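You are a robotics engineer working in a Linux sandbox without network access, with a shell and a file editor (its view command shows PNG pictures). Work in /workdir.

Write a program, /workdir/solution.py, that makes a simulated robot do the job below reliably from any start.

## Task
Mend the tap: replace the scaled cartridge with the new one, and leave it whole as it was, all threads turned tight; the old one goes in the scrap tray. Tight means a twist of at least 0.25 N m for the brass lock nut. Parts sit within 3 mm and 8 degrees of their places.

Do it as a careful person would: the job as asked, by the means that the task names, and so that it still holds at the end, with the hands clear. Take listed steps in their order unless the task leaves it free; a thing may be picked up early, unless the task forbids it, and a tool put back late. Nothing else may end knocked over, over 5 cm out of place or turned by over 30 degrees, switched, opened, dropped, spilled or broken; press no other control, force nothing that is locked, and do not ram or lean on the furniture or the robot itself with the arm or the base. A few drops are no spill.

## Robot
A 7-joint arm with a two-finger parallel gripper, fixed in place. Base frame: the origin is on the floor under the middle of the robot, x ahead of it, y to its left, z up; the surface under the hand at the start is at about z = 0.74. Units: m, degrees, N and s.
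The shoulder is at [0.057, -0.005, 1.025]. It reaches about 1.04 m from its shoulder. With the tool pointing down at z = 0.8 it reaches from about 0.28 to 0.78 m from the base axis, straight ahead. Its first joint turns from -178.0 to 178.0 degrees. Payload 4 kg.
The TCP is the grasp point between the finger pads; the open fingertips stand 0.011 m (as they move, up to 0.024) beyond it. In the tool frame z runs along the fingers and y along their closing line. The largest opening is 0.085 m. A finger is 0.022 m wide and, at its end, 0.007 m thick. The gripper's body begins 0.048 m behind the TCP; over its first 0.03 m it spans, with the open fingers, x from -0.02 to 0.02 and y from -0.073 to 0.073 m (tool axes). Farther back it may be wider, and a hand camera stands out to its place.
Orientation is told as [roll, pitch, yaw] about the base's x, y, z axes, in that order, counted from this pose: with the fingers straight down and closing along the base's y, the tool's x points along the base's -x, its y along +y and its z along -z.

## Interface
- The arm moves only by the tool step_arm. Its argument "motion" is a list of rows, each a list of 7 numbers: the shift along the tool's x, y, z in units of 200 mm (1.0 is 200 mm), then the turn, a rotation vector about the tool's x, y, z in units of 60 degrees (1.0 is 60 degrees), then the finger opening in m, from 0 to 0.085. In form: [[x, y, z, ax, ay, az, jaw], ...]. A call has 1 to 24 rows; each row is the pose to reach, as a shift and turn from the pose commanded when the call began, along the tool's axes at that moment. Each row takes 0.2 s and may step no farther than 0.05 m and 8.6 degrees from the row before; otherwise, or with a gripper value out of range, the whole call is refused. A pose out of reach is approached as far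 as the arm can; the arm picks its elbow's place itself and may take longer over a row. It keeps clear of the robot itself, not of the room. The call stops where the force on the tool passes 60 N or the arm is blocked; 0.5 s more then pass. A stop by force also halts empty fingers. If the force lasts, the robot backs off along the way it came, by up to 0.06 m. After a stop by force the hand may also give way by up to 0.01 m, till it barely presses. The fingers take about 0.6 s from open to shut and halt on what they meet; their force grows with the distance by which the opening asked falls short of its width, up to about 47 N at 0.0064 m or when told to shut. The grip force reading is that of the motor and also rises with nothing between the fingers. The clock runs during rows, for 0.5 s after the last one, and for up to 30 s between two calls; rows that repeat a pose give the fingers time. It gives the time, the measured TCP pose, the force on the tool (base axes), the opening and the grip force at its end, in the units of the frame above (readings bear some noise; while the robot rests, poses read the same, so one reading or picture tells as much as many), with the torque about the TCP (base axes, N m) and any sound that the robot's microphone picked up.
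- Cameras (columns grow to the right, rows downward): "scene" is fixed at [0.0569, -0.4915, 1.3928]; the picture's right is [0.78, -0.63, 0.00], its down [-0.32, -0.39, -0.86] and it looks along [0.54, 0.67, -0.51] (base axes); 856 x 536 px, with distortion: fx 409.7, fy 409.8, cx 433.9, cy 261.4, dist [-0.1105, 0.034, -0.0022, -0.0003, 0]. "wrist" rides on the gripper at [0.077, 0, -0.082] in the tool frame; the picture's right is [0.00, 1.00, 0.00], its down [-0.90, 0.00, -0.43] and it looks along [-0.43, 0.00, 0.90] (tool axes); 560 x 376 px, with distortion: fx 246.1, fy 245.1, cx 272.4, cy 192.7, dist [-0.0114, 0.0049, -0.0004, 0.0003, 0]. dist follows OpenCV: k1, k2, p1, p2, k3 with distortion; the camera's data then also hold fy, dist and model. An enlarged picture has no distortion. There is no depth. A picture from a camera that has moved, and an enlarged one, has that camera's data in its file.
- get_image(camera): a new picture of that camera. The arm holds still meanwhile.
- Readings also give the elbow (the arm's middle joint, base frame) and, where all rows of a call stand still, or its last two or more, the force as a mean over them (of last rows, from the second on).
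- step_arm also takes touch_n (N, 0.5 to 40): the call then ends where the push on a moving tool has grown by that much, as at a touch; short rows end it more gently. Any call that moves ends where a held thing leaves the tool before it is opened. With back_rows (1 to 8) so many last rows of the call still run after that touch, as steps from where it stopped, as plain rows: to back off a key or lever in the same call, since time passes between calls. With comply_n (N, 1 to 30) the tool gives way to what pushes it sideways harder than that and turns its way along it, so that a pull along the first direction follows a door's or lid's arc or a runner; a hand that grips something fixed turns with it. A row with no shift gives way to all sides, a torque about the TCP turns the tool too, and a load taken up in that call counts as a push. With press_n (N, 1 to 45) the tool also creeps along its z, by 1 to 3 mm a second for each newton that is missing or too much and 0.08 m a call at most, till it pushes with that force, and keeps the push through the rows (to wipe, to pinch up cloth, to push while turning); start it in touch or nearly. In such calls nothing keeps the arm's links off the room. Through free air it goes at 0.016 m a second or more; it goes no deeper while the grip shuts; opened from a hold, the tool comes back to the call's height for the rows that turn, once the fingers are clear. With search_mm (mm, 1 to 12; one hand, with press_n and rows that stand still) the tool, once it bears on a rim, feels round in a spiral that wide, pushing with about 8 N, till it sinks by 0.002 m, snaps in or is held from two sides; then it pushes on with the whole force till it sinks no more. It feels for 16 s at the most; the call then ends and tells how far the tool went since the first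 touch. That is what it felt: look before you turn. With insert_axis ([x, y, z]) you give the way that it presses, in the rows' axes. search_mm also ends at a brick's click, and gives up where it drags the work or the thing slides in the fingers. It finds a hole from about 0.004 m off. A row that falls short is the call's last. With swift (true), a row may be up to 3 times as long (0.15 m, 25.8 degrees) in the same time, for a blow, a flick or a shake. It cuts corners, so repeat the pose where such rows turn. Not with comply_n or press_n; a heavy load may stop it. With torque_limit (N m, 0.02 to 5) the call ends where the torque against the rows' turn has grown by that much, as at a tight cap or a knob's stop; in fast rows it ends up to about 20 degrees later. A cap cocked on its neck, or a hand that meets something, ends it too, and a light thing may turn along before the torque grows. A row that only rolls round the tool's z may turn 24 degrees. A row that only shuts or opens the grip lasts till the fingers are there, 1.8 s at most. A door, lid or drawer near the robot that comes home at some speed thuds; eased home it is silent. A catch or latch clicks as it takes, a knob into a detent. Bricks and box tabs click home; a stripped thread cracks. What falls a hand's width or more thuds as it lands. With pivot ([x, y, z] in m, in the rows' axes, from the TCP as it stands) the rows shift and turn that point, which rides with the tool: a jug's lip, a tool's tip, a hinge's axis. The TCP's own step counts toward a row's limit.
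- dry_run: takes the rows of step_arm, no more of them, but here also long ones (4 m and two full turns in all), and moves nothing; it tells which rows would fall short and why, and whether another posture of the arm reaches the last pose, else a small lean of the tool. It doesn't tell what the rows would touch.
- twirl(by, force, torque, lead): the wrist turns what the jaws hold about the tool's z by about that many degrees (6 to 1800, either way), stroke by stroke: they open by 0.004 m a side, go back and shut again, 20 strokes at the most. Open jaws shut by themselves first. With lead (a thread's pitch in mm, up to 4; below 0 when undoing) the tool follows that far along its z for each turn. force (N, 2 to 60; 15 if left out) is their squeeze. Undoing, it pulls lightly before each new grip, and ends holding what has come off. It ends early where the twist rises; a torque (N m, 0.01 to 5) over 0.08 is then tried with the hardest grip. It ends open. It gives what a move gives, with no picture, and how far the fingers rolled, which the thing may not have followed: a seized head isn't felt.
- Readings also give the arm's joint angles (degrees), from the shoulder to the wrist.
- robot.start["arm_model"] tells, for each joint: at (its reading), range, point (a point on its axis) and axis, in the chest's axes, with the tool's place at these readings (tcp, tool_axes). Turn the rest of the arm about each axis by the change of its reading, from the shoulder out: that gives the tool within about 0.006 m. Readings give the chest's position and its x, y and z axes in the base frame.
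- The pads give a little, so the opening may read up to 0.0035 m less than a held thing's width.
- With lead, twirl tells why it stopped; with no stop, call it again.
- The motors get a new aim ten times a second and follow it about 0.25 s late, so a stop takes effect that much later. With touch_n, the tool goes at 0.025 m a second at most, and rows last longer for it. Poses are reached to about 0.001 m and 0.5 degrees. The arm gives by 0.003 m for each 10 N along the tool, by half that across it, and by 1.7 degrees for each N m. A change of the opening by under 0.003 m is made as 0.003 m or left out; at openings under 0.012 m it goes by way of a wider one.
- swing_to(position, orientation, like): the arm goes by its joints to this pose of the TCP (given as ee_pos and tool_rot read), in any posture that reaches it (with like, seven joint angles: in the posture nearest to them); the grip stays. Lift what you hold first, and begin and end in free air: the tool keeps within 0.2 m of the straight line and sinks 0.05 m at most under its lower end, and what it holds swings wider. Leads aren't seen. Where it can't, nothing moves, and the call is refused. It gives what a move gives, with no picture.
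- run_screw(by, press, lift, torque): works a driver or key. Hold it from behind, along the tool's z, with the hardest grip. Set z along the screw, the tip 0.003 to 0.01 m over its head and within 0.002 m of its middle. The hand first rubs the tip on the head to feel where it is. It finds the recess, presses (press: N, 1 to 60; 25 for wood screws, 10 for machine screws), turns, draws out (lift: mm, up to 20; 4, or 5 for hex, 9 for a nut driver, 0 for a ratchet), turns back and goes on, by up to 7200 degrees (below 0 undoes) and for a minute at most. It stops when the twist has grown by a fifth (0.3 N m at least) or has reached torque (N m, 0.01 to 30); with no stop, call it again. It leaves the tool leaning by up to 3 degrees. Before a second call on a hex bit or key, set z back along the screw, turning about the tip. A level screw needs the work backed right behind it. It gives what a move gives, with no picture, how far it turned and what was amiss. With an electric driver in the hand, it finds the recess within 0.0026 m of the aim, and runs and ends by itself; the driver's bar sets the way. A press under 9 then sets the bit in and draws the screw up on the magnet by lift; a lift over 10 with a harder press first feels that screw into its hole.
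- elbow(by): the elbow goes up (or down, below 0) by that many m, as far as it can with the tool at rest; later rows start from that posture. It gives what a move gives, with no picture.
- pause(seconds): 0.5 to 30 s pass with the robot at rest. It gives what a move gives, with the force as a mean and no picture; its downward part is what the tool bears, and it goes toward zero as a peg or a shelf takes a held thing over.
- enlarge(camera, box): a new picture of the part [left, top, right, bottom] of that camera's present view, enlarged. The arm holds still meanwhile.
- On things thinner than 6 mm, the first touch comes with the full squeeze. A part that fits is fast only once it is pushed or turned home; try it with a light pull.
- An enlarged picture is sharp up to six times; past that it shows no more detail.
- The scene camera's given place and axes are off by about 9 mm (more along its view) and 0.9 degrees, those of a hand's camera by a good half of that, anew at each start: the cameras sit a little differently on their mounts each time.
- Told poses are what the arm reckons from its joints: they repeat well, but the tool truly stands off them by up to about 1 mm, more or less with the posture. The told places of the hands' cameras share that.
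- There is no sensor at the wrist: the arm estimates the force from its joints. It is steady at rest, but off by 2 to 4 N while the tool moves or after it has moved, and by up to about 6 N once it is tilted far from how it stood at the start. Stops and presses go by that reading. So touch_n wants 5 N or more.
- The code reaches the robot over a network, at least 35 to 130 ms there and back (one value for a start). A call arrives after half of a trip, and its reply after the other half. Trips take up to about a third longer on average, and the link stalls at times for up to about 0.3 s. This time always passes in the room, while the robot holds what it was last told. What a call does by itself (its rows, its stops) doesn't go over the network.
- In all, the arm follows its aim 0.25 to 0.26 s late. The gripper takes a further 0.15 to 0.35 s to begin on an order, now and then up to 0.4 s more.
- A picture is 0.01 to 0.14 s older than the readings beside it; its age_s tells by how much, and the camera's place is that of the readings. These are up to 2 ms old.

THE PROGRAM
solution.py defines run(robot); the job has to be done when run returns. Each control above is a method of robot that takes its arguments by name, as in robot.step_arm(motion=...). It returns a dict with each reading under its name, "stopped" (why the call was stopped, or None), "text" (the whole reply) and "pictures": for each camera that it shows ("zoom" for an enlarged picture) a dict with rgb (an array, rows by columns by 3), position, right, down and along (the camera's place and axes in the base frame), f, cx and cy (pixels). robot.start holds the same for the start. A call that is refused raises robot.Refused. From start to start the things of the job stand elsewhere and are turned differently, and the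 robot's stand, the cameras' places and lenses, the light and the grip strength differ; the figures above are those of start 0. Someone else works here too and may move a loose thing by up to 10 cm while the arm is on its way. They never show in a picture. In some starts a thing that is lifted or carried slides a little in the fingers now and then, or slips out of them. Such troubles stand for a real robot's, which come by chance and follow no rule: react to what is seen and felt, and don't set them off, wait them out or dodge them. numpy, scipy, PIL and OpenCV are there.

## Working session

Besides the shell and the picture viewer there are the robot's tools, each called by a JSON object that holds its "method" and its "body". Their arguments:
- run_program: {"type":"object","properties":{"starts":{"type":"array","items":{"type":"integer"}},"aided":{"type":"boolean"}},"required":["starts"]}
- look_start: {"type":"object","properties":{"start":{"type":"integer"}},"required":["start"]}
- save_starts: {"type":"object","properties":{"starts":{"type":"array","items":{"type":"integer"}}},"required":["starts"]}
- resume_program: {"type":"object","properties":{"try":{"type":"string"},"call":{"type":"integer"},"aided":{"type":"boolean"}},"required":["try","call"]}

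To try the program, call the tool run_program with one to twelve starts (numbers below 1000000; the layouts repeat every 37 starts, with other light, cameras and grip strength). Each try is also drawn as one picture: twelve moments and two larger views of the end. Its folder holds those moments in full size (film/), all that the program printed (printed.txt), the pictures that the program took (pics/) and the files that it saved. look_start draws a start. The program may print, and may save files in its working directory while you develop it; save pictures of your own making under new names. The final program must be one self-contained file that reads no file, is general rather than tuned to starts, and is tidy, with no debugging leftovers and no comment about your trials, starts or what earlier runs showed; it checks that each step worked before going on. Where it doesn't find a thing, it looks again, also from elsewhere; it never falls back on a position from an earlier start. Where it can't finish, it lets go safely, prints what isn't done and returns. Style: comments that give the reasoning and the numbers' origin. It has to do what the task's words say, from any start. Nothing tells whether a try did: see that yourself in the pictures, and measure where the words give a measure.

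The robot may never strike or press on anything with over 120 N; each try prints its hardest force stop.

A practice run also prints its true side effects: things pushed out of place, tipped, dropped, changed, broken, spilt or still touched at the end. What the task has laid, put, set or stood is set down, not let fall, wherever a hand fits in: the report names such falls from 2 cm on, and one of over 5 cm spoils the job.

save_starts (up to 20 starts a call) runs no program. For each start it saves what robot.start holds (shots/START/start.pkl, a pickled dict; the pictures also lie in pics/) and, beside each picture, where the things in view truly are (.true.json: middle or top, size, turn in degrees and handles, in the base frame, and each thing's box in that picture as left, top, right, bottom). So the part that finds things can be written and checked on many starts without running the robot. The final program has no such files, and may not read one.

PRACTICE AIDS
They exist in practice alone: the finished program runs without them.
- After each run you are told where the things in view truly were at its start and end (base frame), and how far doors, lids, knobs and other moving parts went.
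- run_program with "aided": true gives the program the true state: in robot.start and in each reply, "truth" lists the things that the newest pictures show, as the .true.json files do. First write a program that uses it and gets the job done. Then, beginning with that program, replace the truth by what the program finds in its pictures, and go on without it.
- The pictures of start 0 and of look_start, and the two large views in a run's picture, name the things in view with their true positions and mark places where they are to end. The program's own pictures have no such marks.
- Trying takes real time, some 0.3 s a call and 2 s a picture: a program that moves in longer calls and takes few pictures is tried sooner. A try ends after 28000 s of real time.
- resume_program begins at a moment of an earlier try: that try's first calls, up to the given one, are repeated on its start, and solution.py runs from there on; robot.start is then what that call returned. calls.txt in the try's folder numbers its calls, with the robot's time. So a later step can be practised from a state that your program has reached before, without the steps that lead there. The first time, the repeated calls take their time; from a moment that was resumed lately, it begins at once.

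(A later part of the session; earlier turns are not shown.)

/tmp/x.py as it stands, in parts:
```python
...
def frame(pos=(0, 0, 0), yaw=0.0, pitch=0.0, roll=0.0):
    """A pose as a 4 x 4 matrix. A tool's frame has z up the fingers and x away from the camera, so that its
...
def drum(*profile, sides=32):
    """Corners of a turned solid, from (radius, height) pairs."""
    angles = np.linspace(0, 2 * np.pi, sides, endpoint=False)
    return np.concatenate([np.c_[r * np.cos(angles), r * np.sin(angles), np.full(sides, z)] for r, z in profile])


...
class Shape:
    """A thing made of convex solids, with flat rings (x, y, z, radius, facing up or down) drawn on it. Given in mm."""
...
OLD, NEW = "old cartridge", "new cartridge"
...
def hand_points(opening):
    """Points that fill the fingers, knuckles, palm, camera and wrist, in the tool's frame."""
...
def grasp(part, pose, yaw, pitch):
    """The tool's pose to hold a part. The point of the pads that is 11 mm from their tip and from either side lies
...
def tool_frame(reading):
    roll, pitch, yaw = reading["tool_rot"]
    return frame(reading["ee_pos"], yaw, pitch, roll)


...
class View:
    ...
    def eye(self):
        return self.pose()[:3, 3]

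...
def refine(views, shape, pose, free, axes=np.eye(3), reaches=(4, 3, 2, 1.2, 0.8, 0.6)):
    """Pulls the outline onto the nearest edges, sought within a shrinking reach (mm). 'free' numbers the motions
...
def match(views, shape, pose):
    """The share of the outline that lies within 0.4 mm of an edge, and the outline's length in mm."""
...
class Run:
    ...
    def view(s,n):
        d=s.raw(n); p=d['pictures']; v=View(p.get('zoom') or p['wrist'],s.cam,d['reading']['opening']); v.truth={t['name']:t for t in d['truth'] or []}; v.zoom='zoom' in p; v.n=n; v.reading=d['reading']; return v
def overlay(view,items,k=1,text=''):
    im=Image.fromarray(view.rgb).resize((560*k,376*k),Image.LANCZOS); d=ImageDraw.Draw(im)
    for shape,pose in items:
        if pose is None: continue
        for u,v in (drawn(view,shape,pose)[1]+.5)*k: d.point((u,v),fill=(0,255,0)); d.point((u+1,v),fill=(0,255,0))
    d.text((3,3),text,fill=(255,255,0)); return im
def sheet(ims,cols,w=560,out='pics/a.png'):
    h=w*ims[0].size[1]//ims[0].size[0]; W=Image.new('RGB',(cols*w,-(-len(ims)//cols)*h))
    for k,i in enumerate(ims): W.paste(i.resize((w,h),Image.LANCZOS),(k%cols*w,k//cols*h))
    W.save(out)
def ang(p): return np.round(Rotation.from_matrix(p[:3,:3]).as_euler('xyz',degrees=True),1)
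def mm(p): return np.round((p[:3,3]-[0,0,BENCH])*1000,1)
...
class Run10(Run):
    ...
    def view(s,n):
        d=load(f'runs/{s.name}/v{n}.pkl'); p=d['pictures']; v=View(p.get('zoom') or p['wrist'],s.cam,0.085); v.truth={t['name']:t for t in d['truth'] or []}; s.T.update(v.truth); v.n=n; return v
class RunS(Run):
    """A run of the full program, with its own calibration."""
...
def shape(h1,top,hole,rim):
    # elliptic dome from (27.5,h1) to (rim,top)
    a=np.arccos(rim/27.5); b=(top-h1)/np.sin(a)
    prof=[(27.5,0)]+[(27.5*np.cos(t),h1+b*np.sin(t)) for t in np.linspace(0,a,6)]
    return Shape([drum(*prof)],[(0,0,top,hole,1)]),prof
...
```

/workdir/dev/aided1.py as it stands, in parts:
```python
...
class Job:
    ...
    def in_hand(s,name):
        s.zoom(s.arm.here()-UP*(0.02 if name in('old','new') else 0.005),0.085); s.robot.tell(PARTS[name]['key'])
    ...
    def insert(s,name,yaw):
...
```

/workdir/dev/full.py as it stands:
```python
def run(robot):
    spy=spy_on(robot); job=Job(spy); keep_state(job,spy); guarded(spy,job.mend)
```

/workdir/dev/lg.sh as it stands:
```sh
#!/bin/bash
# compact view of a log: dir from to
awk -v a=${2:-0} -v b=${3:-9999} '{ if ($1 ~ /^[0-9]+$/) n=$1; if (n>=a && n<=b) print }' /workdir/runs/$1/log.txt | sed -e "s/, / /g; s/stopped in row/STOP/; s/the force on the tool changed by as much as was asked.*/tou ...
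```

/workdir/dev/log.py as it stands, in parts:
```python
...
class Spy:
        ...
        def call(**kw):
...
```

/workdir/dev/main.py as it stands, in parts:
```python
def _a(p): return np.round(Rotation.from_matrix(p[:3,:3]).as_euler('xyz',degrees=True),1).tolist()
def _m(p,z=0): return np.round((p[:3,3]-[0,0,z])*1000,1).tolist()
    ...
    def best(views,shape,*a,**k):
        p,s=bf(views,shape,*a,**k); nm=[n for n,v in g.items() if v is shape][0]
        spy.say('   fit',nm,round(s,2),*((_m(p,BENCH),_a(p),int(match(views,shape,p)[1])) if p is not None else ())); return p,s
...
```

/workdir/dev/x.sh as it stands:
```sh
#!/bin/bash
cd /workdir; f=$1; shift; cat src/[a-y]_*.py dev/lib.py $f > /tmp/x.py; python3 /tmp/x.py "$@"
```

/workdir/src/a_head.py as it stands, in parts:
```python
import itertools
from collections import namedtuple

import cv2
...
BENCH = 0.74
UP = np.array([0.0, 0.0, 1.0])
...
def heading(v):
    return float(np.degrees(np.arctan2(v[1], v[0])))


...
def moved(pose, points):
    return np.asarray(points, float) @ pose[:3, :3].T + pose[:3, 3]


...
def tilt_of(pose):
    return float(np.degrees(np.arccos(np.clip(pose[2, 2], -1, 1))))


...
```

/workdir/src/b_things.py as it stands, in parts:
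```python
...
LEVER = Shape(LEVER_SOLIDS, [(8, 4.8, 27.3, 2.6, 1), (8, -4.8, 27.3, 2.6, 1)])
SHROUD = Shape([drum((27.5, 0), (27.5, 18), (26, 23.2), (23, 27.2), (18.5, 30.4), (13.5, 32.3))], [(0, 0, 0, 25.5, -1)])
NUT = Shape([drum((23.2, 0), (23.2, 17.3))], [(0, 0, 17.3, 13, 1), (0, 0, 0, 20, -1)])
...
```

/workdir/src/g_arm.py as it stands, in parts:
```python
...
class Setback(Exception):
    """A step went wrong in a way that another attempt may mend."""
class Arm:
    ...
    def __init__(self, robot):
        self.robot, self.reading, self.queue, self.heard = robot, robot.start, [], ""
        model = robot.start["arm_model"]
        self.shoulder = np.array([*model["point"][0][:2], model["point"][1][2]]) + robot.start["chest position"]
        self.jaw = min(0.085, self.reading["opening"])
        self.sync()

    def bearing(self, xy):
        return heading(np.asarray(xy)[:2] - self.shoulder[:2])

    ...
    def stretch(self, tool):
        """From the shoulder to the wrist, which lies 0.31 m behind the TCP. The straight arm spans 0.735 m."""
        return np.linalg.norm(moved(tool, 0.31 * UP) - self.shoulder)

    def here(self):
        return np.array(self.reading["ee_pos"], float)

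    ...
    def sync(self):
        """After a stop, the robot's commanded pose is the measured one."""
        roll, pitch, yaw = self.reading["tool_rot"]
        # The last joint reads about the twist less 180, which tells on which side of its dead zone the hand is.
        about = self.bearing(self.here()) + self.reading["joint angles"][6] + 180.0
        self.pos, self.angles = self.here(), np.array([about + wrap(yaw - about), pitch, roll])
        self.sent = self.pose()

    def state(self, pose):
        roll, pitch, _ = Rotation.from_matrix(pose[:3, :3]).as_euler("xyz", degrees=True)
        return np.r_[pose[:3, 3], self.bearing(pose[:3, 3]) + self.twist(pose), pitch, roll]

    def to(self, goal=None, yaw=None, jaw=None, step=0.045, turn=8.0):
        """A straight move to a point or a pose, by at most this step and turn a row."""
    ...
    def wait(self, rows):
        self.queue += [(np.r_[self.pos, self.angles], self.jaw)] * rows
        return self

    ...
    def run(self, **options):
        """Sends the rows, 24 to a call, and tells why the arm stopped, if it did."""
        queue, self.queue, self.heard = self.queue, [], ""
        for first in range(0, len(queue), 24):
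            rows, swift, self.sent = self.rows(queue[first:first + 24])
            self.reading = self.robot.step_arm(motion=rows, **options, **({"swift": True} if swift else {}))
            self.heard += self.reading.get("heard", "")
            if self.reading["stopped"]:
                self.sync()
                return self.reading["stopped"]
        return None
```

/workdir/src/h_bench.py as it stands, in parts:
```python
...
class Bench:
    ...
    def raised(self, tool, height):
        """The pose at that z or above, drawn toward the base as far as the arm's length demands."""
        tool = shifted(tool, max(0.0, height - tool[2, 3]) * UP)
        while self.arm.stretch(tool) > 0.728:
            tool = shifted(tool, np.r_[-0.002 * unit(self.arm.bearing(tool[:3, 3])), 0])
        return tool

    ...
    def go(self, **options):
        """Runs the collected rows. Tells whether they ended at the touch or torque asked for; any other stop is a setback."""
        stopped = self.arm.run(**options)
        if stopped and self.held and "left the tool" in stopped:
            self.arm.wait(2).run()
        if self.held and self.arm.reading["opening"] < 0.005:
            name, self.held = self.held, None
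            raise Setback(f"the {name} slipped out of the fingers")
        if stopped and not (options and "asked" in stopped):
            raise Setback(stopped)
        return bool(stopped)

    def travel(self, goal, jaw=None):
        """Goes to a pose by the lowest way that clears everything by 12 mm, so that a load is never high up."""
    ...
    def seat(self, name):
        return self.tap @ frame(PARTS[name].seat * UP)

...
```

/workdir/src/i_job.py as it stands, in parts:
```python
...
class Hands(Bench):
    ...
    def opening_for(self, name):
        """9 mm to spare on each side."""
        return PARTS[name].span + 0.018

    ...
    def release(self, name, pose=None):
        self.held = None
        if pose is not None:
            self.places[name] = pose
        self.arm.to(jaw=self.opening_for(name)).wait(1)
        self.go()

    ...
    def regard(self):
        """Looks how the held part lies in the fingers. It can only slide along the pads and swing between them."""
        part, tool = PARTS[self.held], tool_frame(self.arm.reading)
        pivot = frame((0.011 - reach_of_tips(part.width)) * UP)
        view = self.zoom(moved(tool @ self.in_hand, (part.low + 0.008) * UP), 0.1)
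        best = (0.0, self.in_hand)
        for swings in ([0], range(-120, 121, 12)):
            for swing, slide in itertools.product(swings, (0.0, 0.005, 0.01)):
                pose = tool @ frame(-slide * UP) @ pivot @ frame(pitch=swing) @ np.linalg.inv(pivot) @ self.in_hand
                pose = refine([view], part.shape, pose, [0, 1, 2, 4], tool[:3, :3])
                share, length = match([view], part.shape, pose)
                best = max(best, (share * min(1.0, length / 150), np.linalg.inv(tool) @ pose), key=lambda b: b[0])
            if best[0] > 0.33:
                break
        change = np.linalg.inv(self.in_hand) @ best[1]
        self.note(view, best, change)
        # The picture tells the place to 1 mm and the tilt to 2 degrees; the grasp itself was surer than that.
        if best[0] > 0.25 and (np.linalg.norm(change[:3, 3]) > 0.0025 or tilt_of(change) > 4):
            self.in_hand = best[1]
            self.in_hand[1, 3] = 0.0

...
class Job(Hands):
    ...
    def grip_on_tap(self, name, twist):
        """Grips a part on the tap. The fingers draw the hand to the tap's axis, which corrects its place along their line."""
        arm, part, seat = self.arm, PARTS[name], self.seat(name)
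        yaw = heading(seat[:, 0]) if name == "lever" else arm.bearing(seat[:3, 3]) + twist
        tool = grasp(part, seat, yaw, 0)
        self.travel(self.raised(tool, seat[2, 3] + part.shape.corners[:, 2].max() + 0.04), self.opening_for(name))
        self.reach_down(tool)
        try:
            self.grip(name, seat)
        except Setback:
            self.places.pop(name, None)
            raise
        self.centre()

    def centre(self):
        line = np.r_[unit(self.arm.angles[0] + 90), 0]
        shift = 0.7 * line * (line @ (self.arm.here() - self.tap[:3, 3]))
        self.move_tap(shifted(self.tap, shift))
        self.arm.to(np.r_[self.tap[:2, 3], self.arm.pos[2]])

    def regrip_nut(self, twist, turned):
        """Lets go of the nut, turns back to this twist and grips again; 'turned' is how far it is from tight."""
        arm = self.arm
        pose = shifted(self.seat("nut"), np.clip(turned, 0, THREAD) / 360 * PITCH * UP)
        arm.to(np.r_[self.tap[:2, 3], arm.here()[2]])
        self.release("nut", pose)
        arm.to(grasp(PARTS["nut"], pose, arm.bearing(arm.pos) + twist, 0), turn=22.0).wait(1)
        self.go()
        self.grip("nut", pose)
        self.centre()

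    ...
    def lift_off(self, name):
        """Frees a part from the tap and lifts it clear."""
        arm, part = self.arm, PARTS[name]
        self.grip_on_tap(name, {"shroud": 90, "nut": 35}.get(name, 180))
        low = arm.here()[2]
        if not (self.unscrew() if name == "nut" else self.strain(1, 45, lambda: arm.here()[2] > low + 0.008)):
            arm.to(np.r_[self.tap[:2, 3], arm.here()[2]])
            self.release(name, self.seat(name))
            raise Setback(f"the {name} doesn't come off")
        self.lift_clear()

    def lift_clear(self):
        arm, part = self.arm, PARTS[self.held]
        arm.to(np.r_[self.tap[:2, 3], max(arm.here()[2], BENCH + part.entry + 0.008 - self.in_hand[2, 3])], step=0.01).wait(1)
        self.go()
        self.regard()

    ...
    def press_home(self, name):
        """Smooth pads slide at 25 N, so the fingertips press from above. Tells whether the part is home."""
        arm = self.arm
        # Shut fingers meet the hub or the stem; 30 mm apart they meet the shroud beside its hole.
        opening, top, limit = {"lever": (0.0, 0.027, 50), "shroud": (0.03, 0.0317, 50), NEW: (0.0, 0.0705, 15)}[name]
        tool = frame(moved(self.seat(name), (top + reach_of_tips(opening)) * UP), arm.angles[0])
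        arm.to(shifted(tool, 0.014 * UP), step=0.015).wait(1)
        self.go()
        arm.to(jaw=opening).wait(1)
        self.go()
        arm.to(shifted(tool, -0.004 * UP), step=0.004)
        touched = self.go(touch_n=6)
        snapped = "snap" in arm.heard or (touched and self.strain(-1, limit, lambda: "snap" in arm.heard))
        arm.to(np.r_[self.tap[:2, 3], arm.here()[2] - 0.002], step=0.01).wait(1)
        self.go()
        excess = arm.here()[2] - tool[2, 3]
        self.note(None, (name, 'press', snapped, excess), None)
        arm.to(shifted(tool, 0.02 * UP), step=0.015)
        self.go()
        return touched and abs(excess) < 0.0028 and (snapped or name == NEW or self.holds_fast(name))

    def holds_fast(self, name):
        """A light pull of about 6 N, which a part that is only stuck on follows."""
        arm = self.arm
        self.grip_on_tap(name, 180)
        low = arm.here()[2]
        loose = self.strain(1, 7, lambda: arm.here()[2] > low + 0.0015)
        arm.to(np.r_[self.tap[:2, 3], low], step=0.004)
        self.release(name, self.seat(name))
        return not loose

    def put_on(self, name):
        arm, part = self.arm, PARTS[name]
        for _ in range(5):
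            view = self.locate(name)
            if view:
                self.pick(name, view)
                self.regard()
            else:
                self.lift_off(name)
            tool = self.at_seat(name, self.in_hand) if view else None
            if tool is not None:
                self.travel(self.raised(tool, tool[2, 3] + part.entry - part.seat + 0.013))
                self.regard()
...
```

```bash
cd /workdir && python3 - <<'EOF'
p='src/b_things.py'; s=open(p).read()
s=s.replace('SHROUD = Shape([drum((27.5, 0), (27.5, 18), (26, 23.2), (23, 27.2), (18.5, 30.4), (13.5, 32.3))], [(0, 0, 0, 25.5, -1)])',
'SHROUD = Shape([drum((27.5, 0), (27.5, 22.3), (27, 24.6), (25.7, 26.9), (23.4, 29), (20.4, 30.8), (16.6, 32.4))],\n               [(0, 0, 32.4, 13.3, 1), (0, 0, 0, 25.5, -1)])')
open(p,'w').write(s)
EOF
cat > dev/t_lv.py <<'EOF'
ims=[]
for name,ns in (('016_start0',(18,392)),('016_start4',(18,153))):
    R=RunS(name)
    for n in ns:
        v=R.view(n); t=v.truth['chrome mixer lever']; tool=tool_frame(v.reading)
        p=tool@frame((0,0,-0.0241))
        q=refine([v],LEVER,p,[0,1,2,4],tool[:3,:3]); d=np.linalg.inv(p)@q; print(n,t['foot_top_z'],mm(p),np.round(d[:3,3]*1000,1),ang(d),match([v],LEVER,p),match([v],LEVER,q))
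        ims.append(overlay(v,[(LEVER,p)],3,f'{name} {n}').crop((420,250,1260,1128)))
sheet([ims[k] for k in (0,2)],2,760)
EOF
dev/x.sh dev/t_lv.py
```

```text
18 [0.904, 0.936] [649.1  49.4 163.8] [ 1.3 -0.3 -2. ] [-0.   0.4  0. ] (np.float64(0.4768335011731816), np.float64(250.2788051075031)) (np.float64(0.5963587970937791), np.float64(259.83938547280593))
392 [0.77, 0.801] [520.9 -78.5  29. ] [ 0.2  0.1 -1.6] [0.  0.2 0. ] (np.float64(0.38303717809899634), np.float64(252.23277647051228)) (np.float64(0.663900808432257), np.float64(258.82043772473287))
18 [0.904, 0.936] [ 150.3 -550.   163.7] [ 1.2  0.  -1. ] [-0.   0.1  0. ] (np.float64(0.5616373315845012), np.float64(234.9172386544064)) (np.float64(0.619422552407312), np.float64(240.18757998652546))
153 [0.77, 0.802] [ -51.3 -556.6   30.5] [ 0.3 -0.  -1.4] [-0. -0.  0.] (np.float64(0.48645450871926527), np.float64(233.9554227248754)) (np.float64(0.6584503829700749), np.float64(240.06518277735034))
```

View /workdir/pics/a.png

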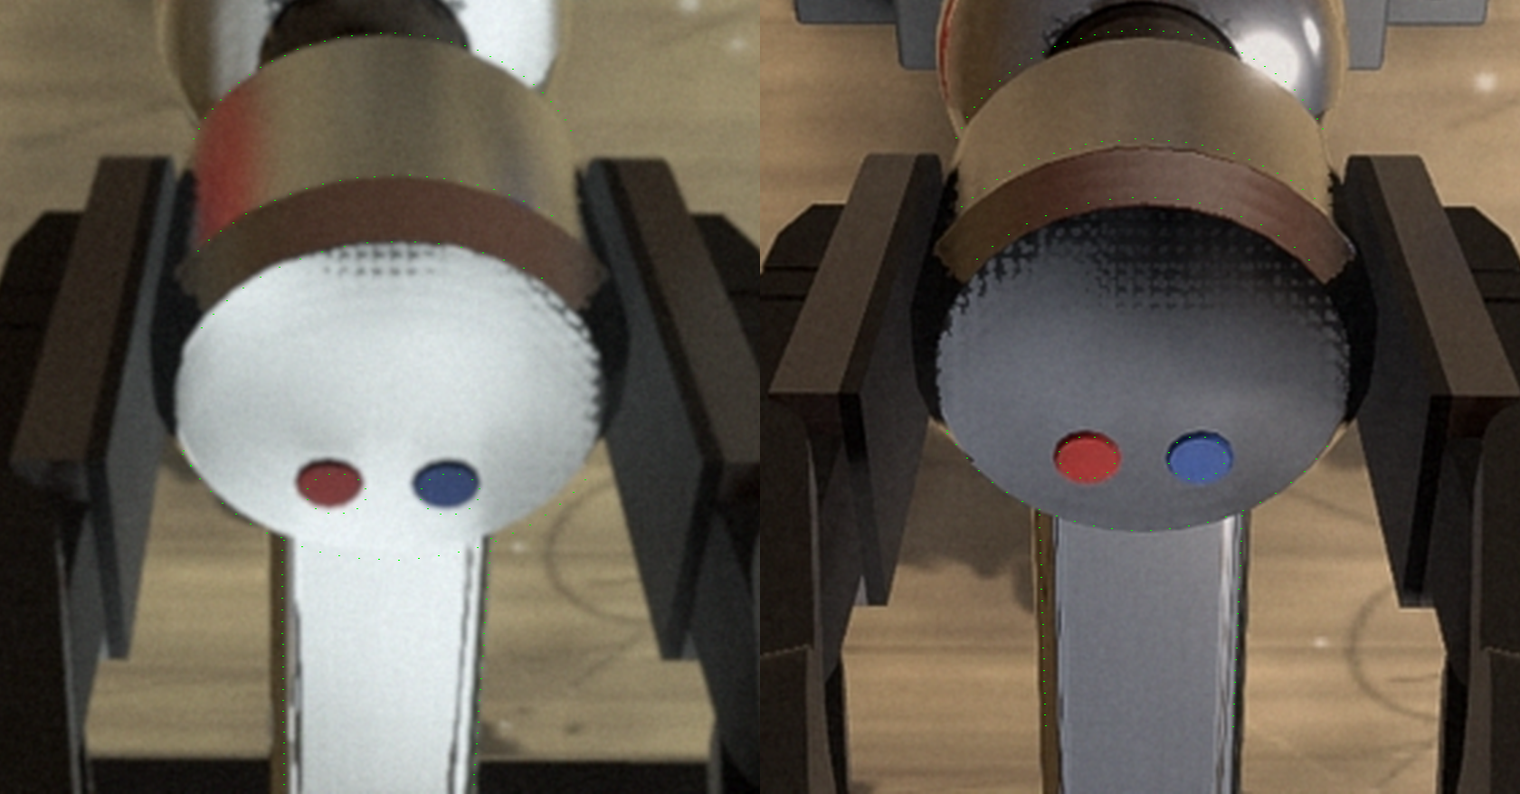

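```bash
cd /workdir && cat > /tmp/ed.py <<'EOF'
def sub(path,a,b,count=1):
    p='/workdir/src/'+path; s=open(p).read()
    assert s.count(a)>=1,(path,a[:60])
    assert count!=1 or s.count(a)==1,('many',path,a[:60])
    open(p,'w').write(s.replace(a,b))
EOF
cp /tmp/ed.py dev/ed.py; python3 - <<'EOF'
import sys; sys.path.insert(0,'/workdir/dev')
from ed import sub
sub('a_head.py','import itertools\n','import itertools\nimport re\n')
sub('g_arm.py','''        """Sends the rows, 24 to a call, and tells why the arm stopped, if it did."""
        queue, self.queue, self.heard = self.queue, [], ""
        for first in range(0, len(queue), 24):
            rows, swift, self.sent = self.rows(queue[first:first + 24])
            self.reading = self.robot.step_arm(motion=rows, **options, **({"swift": True} if swift else {}))
            self.heard += self.reading.get("heard", "")
            if self.reading["stopped"]:
                self.sync()
                return self.reading["stopped"]
        return None
''','''        """Sends the rows, 24 to a call. If the arm stops, tells why and keeps the rows that are left in 'unsent'."""
        queue, self.queue, self.heard = self.queue, [], ""
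        for first in range(0, len(queue), 24):
            rows, swift, pose = self.rows(queue[first:first + 24])
            self.reading = self.robot.step_arm(motion=rows, **options, **({"swift": True} if swift else {}))
            self.sent, self.heard = pose, self.heard + self.reading.get("heard", "")
            stopped = self.reading["stopped"]
            if stopped:
                row = re.search(r"row (\\d+)", stopped)
                self.unsent = queue[first + (int(row[1]) - 1 if row else 0):]
                self.sync()
                return stopped
        return None

    def resume(self):
        state = self.unsent[-1][0]
        self.queue, self.pos, self.angles = self.unsent, state[:3], state[3:]
        return self
''')
sub('g_arm.py','self.robot, self.reading, self.queue, self.heard = robot, robot.start, [], ""','self.robot, self.reading, self.queue, self.unsent, self.heard = robot, robot.start, [], [], ""')
sub('h_bench.py','''        if stopped and self.held and "left the tool" in stopped:
            self.arm.wait(2).run()
''','''        if stopped and "left the tool" in stopped:
            # Bare fingers that leave what they pressed on are stopped in the same words.
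            stopped = (self.arm.wait(2).run() or stopped) if self.held else self.arm.resume().run(**options)
''')
sub('h_bench.py','''        if stopped and not (options and "asked" in stopped):''','''        if stopped and not (options and "asked" in stopped) and "search_mm" not in options:''')
sub('i_job.py','''        # The picture tells the place to 1 mm and the tilt to 2 degrees; the grasp itself was surer than that.
        if best[0] > 0.25 and (np.linalg.norm(change[:3, 3]) > 0.0025 or tilt_of(change) > 4):
''','''        # The picture tells the place across its line of sight to 1 mm and the tilt to 2 degrees, and the depth less well.
        # The grasp was surer than that, so only a clear change counts.
        was, now = (moved(tool @ pose, 0.012 * UP) for pose in (self.in_hand, best[1]))
        drift = np.linalg.norm(np.cross(now - was, was - view.eye())) / np.linalg.norm(was - view.eye())
        if best[0] > 0.25 and (drift > 0.002 or tilt_of(change) > 4):
''')
sub('i_job.py','''        yaw = heading(seat[:, 0]) if name == "lever" else arm.bearing(seat[:3, 3]) + twist
        tool = grasp(part, seat, yaw, 0)
        self.travel(self.raised(tool, seat[2, 3] + part.shape.corners[:, 2].max() + 0.04), self.opening_for(name))
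''','''        yaw = heading(seat[:, 0]) if name == "lever" else arm.bearing(seat[:3, 3]) + twist
        tool = grasp(part, seat, yaw, 0)
        # Nearly straight, the arm can't pull with more than 14 N. For a push fit the hand then leans toward the base.
        for pitch in (5, 10, 15, 20) if name in ("lever", "shroud") else ():
            if arm.stretch(tool) > 0.655:
                tool = grasp(part, seat, yaw if name == "lever" else arm.bearing(seat[:3, 3]) + 180, pitch)
        rise = seat[2, 3] + part.shape.corners[:, 2].max() + 0.016 - moved(tool, hand_points(self.opening_for(name)))[:, 2].min()
        self.travel(self.raised(tool, tool[2, 3] + rise), self.opening_for(name))
''')
sub('i_job.py','''        self.arm.to(np.r_[self.tap[:2, 3], self.arm.pos[2]])

    def regrip_nut''','''        self.arm.to(self.over_tap(self.arm.pos[2]))

    def over_tap(self, z):
        """The TCP's place at this z that has the held part on the tap's axis."""
        offset = self.arm.pose()[:3, :3] @ moved(self.in_hand, 0.012 * UP)
        return np.r_[self.tap[:2, 3] - offset[:2], z]

    def regrip_nut''')
sub('i_job.py','''            arm.to(np.r_[self.tap[:2, 3], arm.here()[2]])
            self.release(name, self.seat(name))
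            raise Setback(f"the {name} doesn't come off")''','''            arm.to(self.over_tap(arm.here()[2]))
            self.release(name, self.seat(name))
            raise Setback(f"the {name} doesn't come off")''')
sub('i_job.py','''        arm.to(np.r_[self.tap[:2, 3], max(arm.here()[2], BENCH + part.entry + 0.008 - self.in_hand[2, 3])], step=0.01).wait(1)
''','''        foot = (tool_frame(arm.reading) @ self.in_hand)[2, 3]
        arm.to(self.over_tap(arm.here()[2] + max(0.0, BENCH + part.entry + 0.008 - foot)), step=0.01).wait(1)
''')
sub('i_job.py','''        arm.to(np.r_[self.tap[:2, 3], low], step=0.004)''','''        arm.to(self.over_tap(low), step=0.004)''')
sub('i_job.py','{"shroud": 90, "nut": 35}.get(name, 180)','35 if name == "nut" else 90')
sub('i_job.py','{"lever": (0.0, 0.027, 50), "shroud": (0.03, 0.0317, 50), NEW: (0.0, 0.0705, 15)}','{"lever": (0.0, 0.026, 50), "shroud": (0.03, 0.0324, 50), NEW: (0.0, 0.0705, 15)}')
sub('i_job.py','''        for _ in range(5):
            try:
                step(*names)''','''        for _ in range(8):
            try:
                step(*names)''')
sub('g_arm.py','''        roll, pitch, _ = Rotation.from_matrix(pose[:3, :3]).as_euler("xyz", degrees=True)
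''','''        roll, pitch = heading((pose[2, 2], pose[2, 1])), -np.degrees(np.arcsin(pose[2, 0]))
''')
EOF
sed -i 's/^def _a(p): return/import warnings; warnings.filterwarnings("ignore",message="Gimbal")\ndef _a(p): return/' dev/main.py; dev/mk.sh dev/main.py dev/full.py; grep -n "pull\|strain" runs/011_start24/log.txt | head -12 | cut -c1-220
```

```text
1496 solution.py
3:6 pull t7.5 n7 [749.7 -0.5 164.3] [0.1, -0.1, -180.0] F [0.6, -0.9, -1.4] Tz -0.03 op 64.3 0 q7 -7  
4:7 pull t9.5 n2 [749.9 0.3 165.3] [-0.1, 0.0, -180.0] F [1.24, -0.18, -0.99] Tz -0.09 op 41.9 43 q7 -7  
5:8 pull t11.5 n7 [750.1 0.3 165.3] [-0.2, -1.4, -179.9] F [11.6, 0.2, -14.5] Tz -0.04 op 41.9 42 q7 -6  
13:16 pull t28.4 n14 [743.9 0.4 154.4] [0.7, -0.1, 89.8] F [-24.6, -3.1, 35.8] Tz 0.08 op 78.7 0 q7 -98  
14:17 pull t34.3 n2 [744.3 0.8 153.7] [0.4, -0.1, 89.8] F [-22.63, -1.59, 34.3] Tz -0.11 op 67.2 28 q7 -99  ['heard: snap']
15:18 pull t37.1 n11 [750.0 -1.0 195.4] [-0.2, -0.2, 89.7] F [0.3, -3.5, 1.4] Tz -0.09 op 0.0 25 q7 -96  
22:25 pull t48.7 n19 [749.1 -0.8 130.6] [0.2, -0.2, 34.9] F [-0.4, -1.9, -0.5] Tz 0.1 op 70.1 0 q7 -152  
23:26 pull t50.8 n2 [749.0 -0.5 131.0] [0.3, -0.3, 35.0] F [-0.4, -1.82, -0.3] Tz 0.13 op 54.7 42 q7 -152  
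26:29 pull t56.1 n7 [739.5 37.1 147.5] [0.4, -1.5, 112.5] F [0.6, 0.2, -0.1] Tz -0.01 op 0.0 34 q7 -86  ['stops so far: 1', 'stopped in row 3: the held thing left the tool; the commanded pose is now the measured one']
31:37 pull t70.2 n18 [751.4 0.2 152.3] [-0.3, 0.2, 180.0] F [-0.1, -2.4, 9.4] Tz 0.22 op 47.2 20 q7 -15  ['stops so far: 1']
32:38 pull t71.5 n2 [751.1 0.1 157.3] [-0.1, 0.3, -179.9] F [-0.41, -2.16, 12.07] Tz 0.11 op 41.9 41 q7 -15  ['stops so far: 1']
33:39 pull t74.7 n9 [750.7 -0.0 193.5] [-0.4, -0.1, -179.9] F [-0.4, -1.5, -1.3] Tz -0.05 op 41.6 39 q7 -10  ['heard: pop', 'stops so far: 1']
```

{"method": "run_program", "body": {"starts": [24,57,65,55,58,48,69,6], "aided": true}}

```text
start 24: the program ran to its end; ended at 452 s after 275 calls; force stops 0; side effects: none; picture: runs/017_start24/film.png
truly, at the start (base frame, m): new cartridge middle [0.686, -0.151, 0.775], turned 10.0 degrees; chrome dome shroud middle [0.75, 0.0, 0.861], turned -90.0 degrees; chrome mixer lever middle [0.713, 0.0, 0.897], turned -90.0 degrees; scrap tray top [0.707, 0.262, 0.744], turned -103.0 degrees
truly, at the end (base frame, m): chrome dome shroud middle [0.554, -0.104, 0.756], turned -102.0 degrees; chrome mixer lever middle [0.58, 0.108, 0.756], turned -78.0 degrees; scaled cartridge middle [0.533, 0.242, 0.775], turned 19.0 degrees; scrap tray top [0.707, 0.262, 0.744], turned -103.0 degrees; scrap tray middle [0.707, 0.262, 0.755], turned -103.0 degrees
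[18] Setback: stopped in row 5: the arm was blocked; the commanded pose is now the measured one.
[26] Setback: stopped in row 5: the arm was blocked; the commanded pose is now the measured one.
[35] Setback: stopped in row 5: the arm was blocked; the commanded pose is now the measured one.
[44] Setback: stopped in row 5: the arm was blocked; the commanded pose is now the measured one.
[53] Setback: stopped in row 5: the arm was blocked; the commanded pose is now the measured one.
[62] Setback: stopped in row 5: the arm was blocked; the commanded pose is now the measured one.
[71] Setback: stopped in row 5: the arm was blocked; the commanded pose is now the measured one.
[129] Setback: the old cartridge didn't come to rest where it should.
[149] Setback: the old cartridge didn't come to rest where it should.
[169] Setback: the old cartridge didn't come to rest where it should.
[189] Setback: the old cartridge didn't come to rest where it should.
[209] Setback: the old cartridge didn't come to rest where it should.
[229] Setback: the old cartridge didn't come to rest where it should.
[249] Setback: the old cartridge didn't come to rest where it should.
[269] Setback: the old cartridge didn't come to rest where it should.
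[275] Not done: put the old cartridge in the tray; put the new cartridge on; put the nut on; put the shroud on; put the lever on; check the tap.

start 57: the program ran to its end; ended at 356 s after 197 calls; force stops 0; side effects: none; picture: runs/017_start57/film.png
truly, at the start (base frame, m): chrome dome shroud middle [0.65, 0.1, 0.861], turned -90.0 degrees; chrome mixer lever middle [0.613, 0.1, 0.897], turned -90.0 degrees; scrap tray top [0.752, 0.268, 0.744], turned -63.0 degrees; scrap tray middle [0.752, 0.268, 0.755], turned -63.0 degrees
truly, at the end (base frame, m): chrome dome shroud middle [0.65, 0.1, 0.861], turned -95.0 degrees; chrome mixer lever middle [0.613, 0.101, 0.897], turned -91.0 degrees; scrap tray middle [0.752, 0.268, 0.755], turned -63.0 degrees; mixer tap leaflet middle [0.968, -0.011, 0.873], turned -97.0 degrees
[18] Setback: the lever slipped out of the fingers.
[37] Setback: the lever slipped out of the fingers.
[50] Setback: the fingers met something on the way down.
[197] The tap is mended, and the old cartridge is in the tray.

start 65: the program ran to its end; ended at 334 s after 182 calls; force stops 0; side effects: none; picture: runs/017_start65/film.png
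truly, at the start (base frame, m): new cartridge middle [0.503, -0.059, 0.775], turned 149.0 degrees; chrome dome shroud middle [0.65, -0.05, 0.861], turned -90.0 degrees; chrome mixer lever middle [0.613, -0.05, 0.897], turned -90.0 degrees; scrap tray top [0.623, 0.148, 0.744], turned -52.0 degrees
truly, at the end (base frame, m): chrome dome shroud middle [0.65, -0.05, 0.861], turned -103.0 degrees; chrome mixer lever middle [0.613, -0.049, 0.897], turned -90.0 degrees; scaled cartridge middle [0.626, 0.149, 0.779], turned 20.0 degrees; scrap tray top [0.623, 0.148, 0.744], turned -52.0 degrees; scrap tray middle [0.623, 0.148, 0.755], turned -52.0 degrees; mixer tap leaflet middle [0.891, -0.315, 0.873], turned -74.0 degrees
[127] Setback: the shroud is no longer where it was.
[182] The tap is mended, and the old cartridge is in the tray.

start 55: the program ran to its end; ended at 202 s after 120 calls; force stops 0; side effects: none; picture: runs/017_start55/film.png
truly, at the start (base frame, m): new cartridge middle [0.395, -0.228, 0.775], turned 49.0 degrees; chrome dome shroud middle [0.6, -0.05, 0.861], turned -90.0 degrees; chrome mixer lever middle [0.563, -0.05, 0.897], turned -90.0 degrees; scrap tray top [0.658, 0.191, 0.744], turned -88.0 degrees
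truly, at the end (base frame, m): new cartridge middle [0.479, -0.113, 0.759], turned -21.0 degrees; brass lock nut middle [0.455, 0.089, 0.748], turned -17.0 degrees; chrome dome shroud middle [0.557, -0.245, 0.756], turned -111.0 degrees; chrome mixer lever middle [0.707, -0.25, 0.753], turned -154.0 degrees; scaled cartridge middle [0.664, 0.191, 0.779], turned 23.0 degrees; scrap tray top [0.658, 0.191, 0.744], turned -88.0 degrees; scrap tray middle [0.658, 0.191, 0.755], turned -88.0 degrees
[19] Setback: the lever slipped out of the fingers.
[90] Setback: the new cartridge slipped out of the fingers.
[101] Setback: the hand has no room to take the new cartridge.
[104] Setback: the hand has no room to take the new cartridge.
[107] Setback: the hand has no room to take the new cartridge.
[110] Setback: the hand has no room to take the new cartridge.
[113] Setback: the hand has no room to take the new cartridge.
[116] Setback: the hand has no room to take the new cartridge.
[119] Setback: the hand has no room to take the new cartridge.
[120] Not done: put the new cartridge on; put the nut on; put the shroud on; put the lever on; check the tap.

start 58: the program ran to its end; ended at 314 s after 167 calls; force stops 0; side effects: none; picture: runs/017_start58/film.png
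truly, at the start (base frame, m): new cartridge middle [0.092, -0.341, 0.775], turned -170.0 degrees; chrome dome shroud middle [0.05, -0.55, 0.861], turned -180.0 degrees; chrome mixer lever middle [0.05, -0.513, 0.897], turned -180.0 degrees; scrap tray top [0.316, -0.521, 0.744], turned 175.0 degrees
truly, at the end (base frame, m): chrome dome shroud middle [0.05, -0.55, 0.861], turned 180.0 degrees; chrome mixer lever middle [0.049, -0.513, 0.897], turned -179.0 degrees; scaled cartridge middle [0.317, -0.523, 0.779], turned -63.0 degrees; scrap tray top [0.316, -0.521, 0.744], turned 175.0 degrees; scrap tray middle [0.316, -0.521, 0.755], turned 175.0 degrees
[167] The tap is mended, and the old cartridge is in the tray.

start 48: the program ran to its end; ended at 328 s after 170 calls; force stops 0; side effects: none; picture: runs/017_start48/film.png
truly, at the start (base frame, m): new cartridge middle [0.761, 0.027, 0.775], turned 131.0 degrees; chrome dome shroud middle [0.7, 0.15, 0.861], turned -90.0 degrees; chrome mixer lever middle [0.663, 0.15, 0.897], turned -90.0 degrees; scrap tray top [0.623, 0.39, 0.744], turned -121.0 degrees
truly, at the end (base frame, m): chrome dome shroud middle [0.7, 0.15, 0.861], turned -91.0 degrees; chrome mixer lever middle [0.663, 0.15, 0.897], turned -91.0 degrees; scaled cartridge middle [0.628, 0.392, 0.779], turned 23.0 degrees; scrap tray top [0.623, 0.39, 0.744], turned -121.0 degrees; scrap tray middle [0.623, 0.39, 0.755], turned -121.0 degrees; mixer tap leaflet middle [0.978, -0.011, 0.873], turned -80.0 degrees
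[170] The tap is mended, and the old cartridge is in the tray.

start 69: the program ran to its end; ended at 347 s after 183 calls; force stops 0; side effects: none; picture: runs/017_start69/film.png
truly, at the start (base frame, m): new cartridge middle [0.511, -0.127, 0.775], turned 180.0 degrees; chrome dome shroud middle [0.7, 0.0, 0.861], turned -90.0 degrees; chrome mixer lever middle [0.663, 0.0, 0.897], turned -90.0 degrees; scrap tray top [0.624, 0.177, 0.744], turned -78.0 degrees
truly, at the end (base frame, m): chrome dome shroud middle [0.7, 0.0, 0.861], turned -90.0 degrees; chrome mixer lever middle [0.663, 0.002, 0.897], turned -93.0 degrees; scaled cartridge middle [0.625, 0.177, 0.779], turned 18.0 degrees; scrap tray top [0.624, 0.177, 0.744], turned -78.0 degrees; scrap tray middle [0.624, 0.177, 0.755], turned -78.0 degrees
[183] The tap is mended, and the old cartridge is in the tray.

start 6: the program ran to its end; ended at 325 s after 169 calls; force stops 0; side effects: none; picture: runs/017_start6/film.png
truly, at the start (base frame, m): new cartridge middle [0.7, -0.126, 0.775], turned 129.0 degrees; chrome dome shroud middle [0.6, 0.0, 0.861], turned -90.0 degrees; chrome mixer lever middle [0.563, 0.0, 0.897], turned -90.0 degrees; scrap tray top [0.609, 0.198, 0.744], turned -53.0 degrees; scrap tray middle [0.609, 0.198, 0.755], turned -53.0 degrees
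truly, at the end (base frame, m): chrome dome shroud middle [0.6, 0.0, 0.861], turned -89.0 degrees; chrome mixer lever middle [0.563, 0.0, 0.897], turned -89.0 degrees; scaled cartridge middle [0.61, 0.198, 0.779], turned 20.0 degrees; scrap tray top [0.609, 0.198, 0.744], turned -53.0 degrees; scrap tray middle [0.609, 0.198, 0.755], turned -53.0 degrees
[169] The tap is mended, and the old cartridge is in the tray.
```

```bash
cd /workdir; dev/lg.sh 017_start24 12 20 170; echo ...; dev/lg.sh 017_start24 72 88 170 | grep -v "rise\|touch_down"; echo ...; dev/lg.sh 017_start24 120 132 190
```

```text
12 grip_on_tap t21.6 n4 [746.4 0.5 207.5] [-0.1 15.0 -179.8] F [0.99 -1.43 -0.18] Tz 0.09 op 60.5 0 q7 -23  
13 reach_down t24.0 n6 [746.7 0.2 166.9] [-0.1 15.0 -179.8] F [-0.3 -0.8 0.3] Tz 0.2 op 60.5 0 q7 -25 {'touch_n': 7} 
14 grip_on_tap t26.0 n2 [746.7 0.2 167.3] [-0.1 15.0 -179.8] F [-0.38 -0.78 0.33] Tz 0.19 op 41.9 42 q7 -25  
15 strain t27.8 n6 [746.8 0.2 167.3] [-0.1 14.8 -179.8] F [4.87 0.89 -13.88] Tz 0.14 op 41.9 43 q7 -25  
16 strain t29.4 n5 [746.9 0.2 167.4] [-0.2 14.1 -179.8] F [8.82 -0.03 -20.46] Tz 0.2 op 41.9 42 q7 -24  
17 strain t31.1 n5 [747.1 0 167.9] [-0.4 13.2 -179.8] F [10.36 -0.43 -20.48] Tz 0.23 op 41.9 43 q7 -24  
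18 strain t33.2 n5 [747.2 0 168.1] [-0.5 12.4 -179.7] F [8.76 -0.32 -19.98] Tz 0.19 op 41.9 43 q7 -23  ['stops so far: 1' 'STOP 5: the arm was blocked; the commanded pose
>>> Setback: STOP 5: the arm was blocked; the commanded pose is now the measured one.
19 recover t34.7 n2 [746.3 0.4 168.8] [-0.5 12.4 -179.7] F [0.14 -1.19 -0.63] Tz 0.11 op 60.0 0 q7 -23  ['stops so far: 1']
20 rise t36.0 n3 [746.5 0 218.7] [-0.5 12.4 -179.7] F [-0.1 -2.8 1.0] Tz 0.09 op 60.0 0 q7 -20  ['stops so far: 1']
...
72 recover t127.9 n2 [746.2 0.3 169.5] [-0.7 12.5 -179.6] F [0.36 -1.08 -1.02] Tz 0.05 op 60.0 0 q7 -26  ['stops so far: 7']
74 grip_on_tap t130.4 n3 [746.2 -0.5 208.0] [-0.5 14.9 180.0] F [0.97 -2.56 -0.23] Tz 0.18 op 60.0 0 q7 -26  ['stops so far: 7']
75 reach_down t132.8 n6 [746.0 0.1 167.3] [-0.5 14.9 180.0] F [0.1 -3.1 0.6] Tz 0.35 op 60.0 0 q7 -29 {'touch_n': 7} ['stops so far: 7']
76 grip_on_tap t134.2 n2 [746.0 0.1 167.7] [-0.4 14.9 180.0] F [0.19 -3.03 0.58] Tz 0.34 op 41.9 42 q7 -29  ['stops so far: 7']
77 strain t136.1 n6 [746.0 0.1 167.7] [-0.5 14.7 180.0] F [7.57 -1.53 -13.97] Tz 0.31 op 41.9 42 q7 -28  ['stops so far: 7']
78 strain t137.7 n5 [745.9 -0.8 190.0] [-0.2 15.1 -179.9] F [0.4 -1.79 -2.41] Tz 0.08 op 41.9 43 q7 -27  ['heard: pop' 'stops so far: 7']
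79 lift_clear t138.7 n2 [745.1 -0.2 191.2] [-0.2 15.0 -179.9] F [0.3 -1.9 -0.8] Tz 0.04 op 41.9 43 q7 -28  ['stops so far: 7']
   note regard [0.5851] [0.7 -0.6 -2.1] [0 1.4 0]
  T mixer lever [0.712 0 0.92] -90.0 tilt 1 [0.903 0.937]
83 park t146.7 n2 [612.4 114.4 26.8] [-0.3 14.7 -168.1] F [-0.43 -2.44 0.47] Tz 0.22 op 60.0 0 q7 -54  ['stops so far: 7']
=== done take_off lever True tap [749.4 0.1 0]
85 grip_on_tap t150.6 n8 [746.7 -0.5 170.2] [-0.1 10.1 179.8] F [0.16 -2.37 0.47] Tz 0.1 op 72.8 0 q7 -24  ['stops so far: 7']
86 reach_down t153.0 n6 [746.8 0 129.6] [-0.2 10.1 179.8] F [0.4 -2.8 1.3] Tz 0.26 op 72.8 0 q7 -26 {'touch_n': 7} ['stops so far: 7']
87 grip_on_tap t155.1 n2 [746.9 0.4 130.1] [-0.3 10.2 179.8] F [0.3 -2.52 2.63] Tz 0.24 op 54.7 43 q7 -26  ['stops so far: 7']
88 strain t157.0 n6 [746.9 0.3 130.1] [-0.3 10.1 179.8] F [8.54 -1.08 -11.11] Tz 0.23 op 54.7 43 q7 -26  ['stops so far: 7']
...
120 reach_down t253.2 n6 [748.8 1.1 147.1] [-0.3 0.2 89.9] F [-1.1 -1.5 0.1] Tz 0.18 op 54.4 0 q7 -103 {'touch_n': 7} ['stops so far: 7']
121 grip_on_tap t254.6 n2 [749.2 1.4 146.7] [-0.4 0.2 90.0] F [-0.44 -1.51 -0.34] Tz 0.17 op 24.0 43 q7 -103  ['stops so far: 7']
122 strain t256.4 n6 [749.0 1.8 157.6] [-0.4 0.2 90.0] F [-1.15 -1.69 -0.94] Tz -0.12 op 24.0 43 q7 -102  ['stops so far: 7']
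123 lift_clear t258.1 n5 [748.7 2.4 192.1] [-0.4 0.2 90.0] F [-1.3 -3.1 -0.9] Tz 0.01 op 24.0 43 q7 -100  ['stops so far: 7']
   note regard [0.4913] [0.2 -1.6 0.2] [-0.9 0 0]
  T scaled cartridge [0.747 0.001 0.906] -90.0 tilt 1 [0.87 0.941]
125 hover t262.2 n16 [607.0 224.3 188.3] [0.1 -0.2 -157.8] F [-0.41 -1.9 -1.58] Tz 0.11 op 24.0 43 q7 -30  ['stops so far: 7']
   fit TRAY 0.38 [708.1 262.9 0] [0 0 74.6] 1163
127 touch_down t264.2 n6 [634.6 234.5 163.9] [0.4 0.2 -157.9] F [-0.3 -1.4 -0.2] Tz 0.1 op 24.0 43 q7 -33  ['out of reach approached as far as the arm can: row 2 (row 2: joint 1 at its end (
128 touch_down t266.9 n8 [634.7 234.2 114.1] [0.4 0.2 -157.9] F [-0.5 -2.4 -1.1] Tz 0.24 op 24.0 42 q7 -35 {'touch_n': 6} ['stops so far: 7']
129 rise t268.0 n2 [634.4 234.8 144.2] [0.4 0.2 -157.8] F [-0.7 -2.3 -1.3] Tz 0 op 24.0 42 q7 -34  ['stops so far: 7']
>>> Setback: the old cartridge didn't come to rest where it should.
130 rise t269.0 n2 [634.1 234.9 164.7] [0.3 0.1 -157.9] F [-0.6 -2.1 -0.5] Tz -0.03 op 24.0 43 q7 -33  ['stops so far: 7']
   note regard [0.5289] [-0.2 -1.0 -0.1] [-0.3 0 0]
  T scaled cartridge [0.636 0.234 0.878] 23.0 tilt 0 [0.843 0.914]
132 touch_down t271.1 n6 [530.7 241.5 97.2] [-0.2 0.4 -153.4] F [-0.14 -1.86 -2.42] Tz 0.04 op 24.0 43 q7 -50  ['stops so far: 7']
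```

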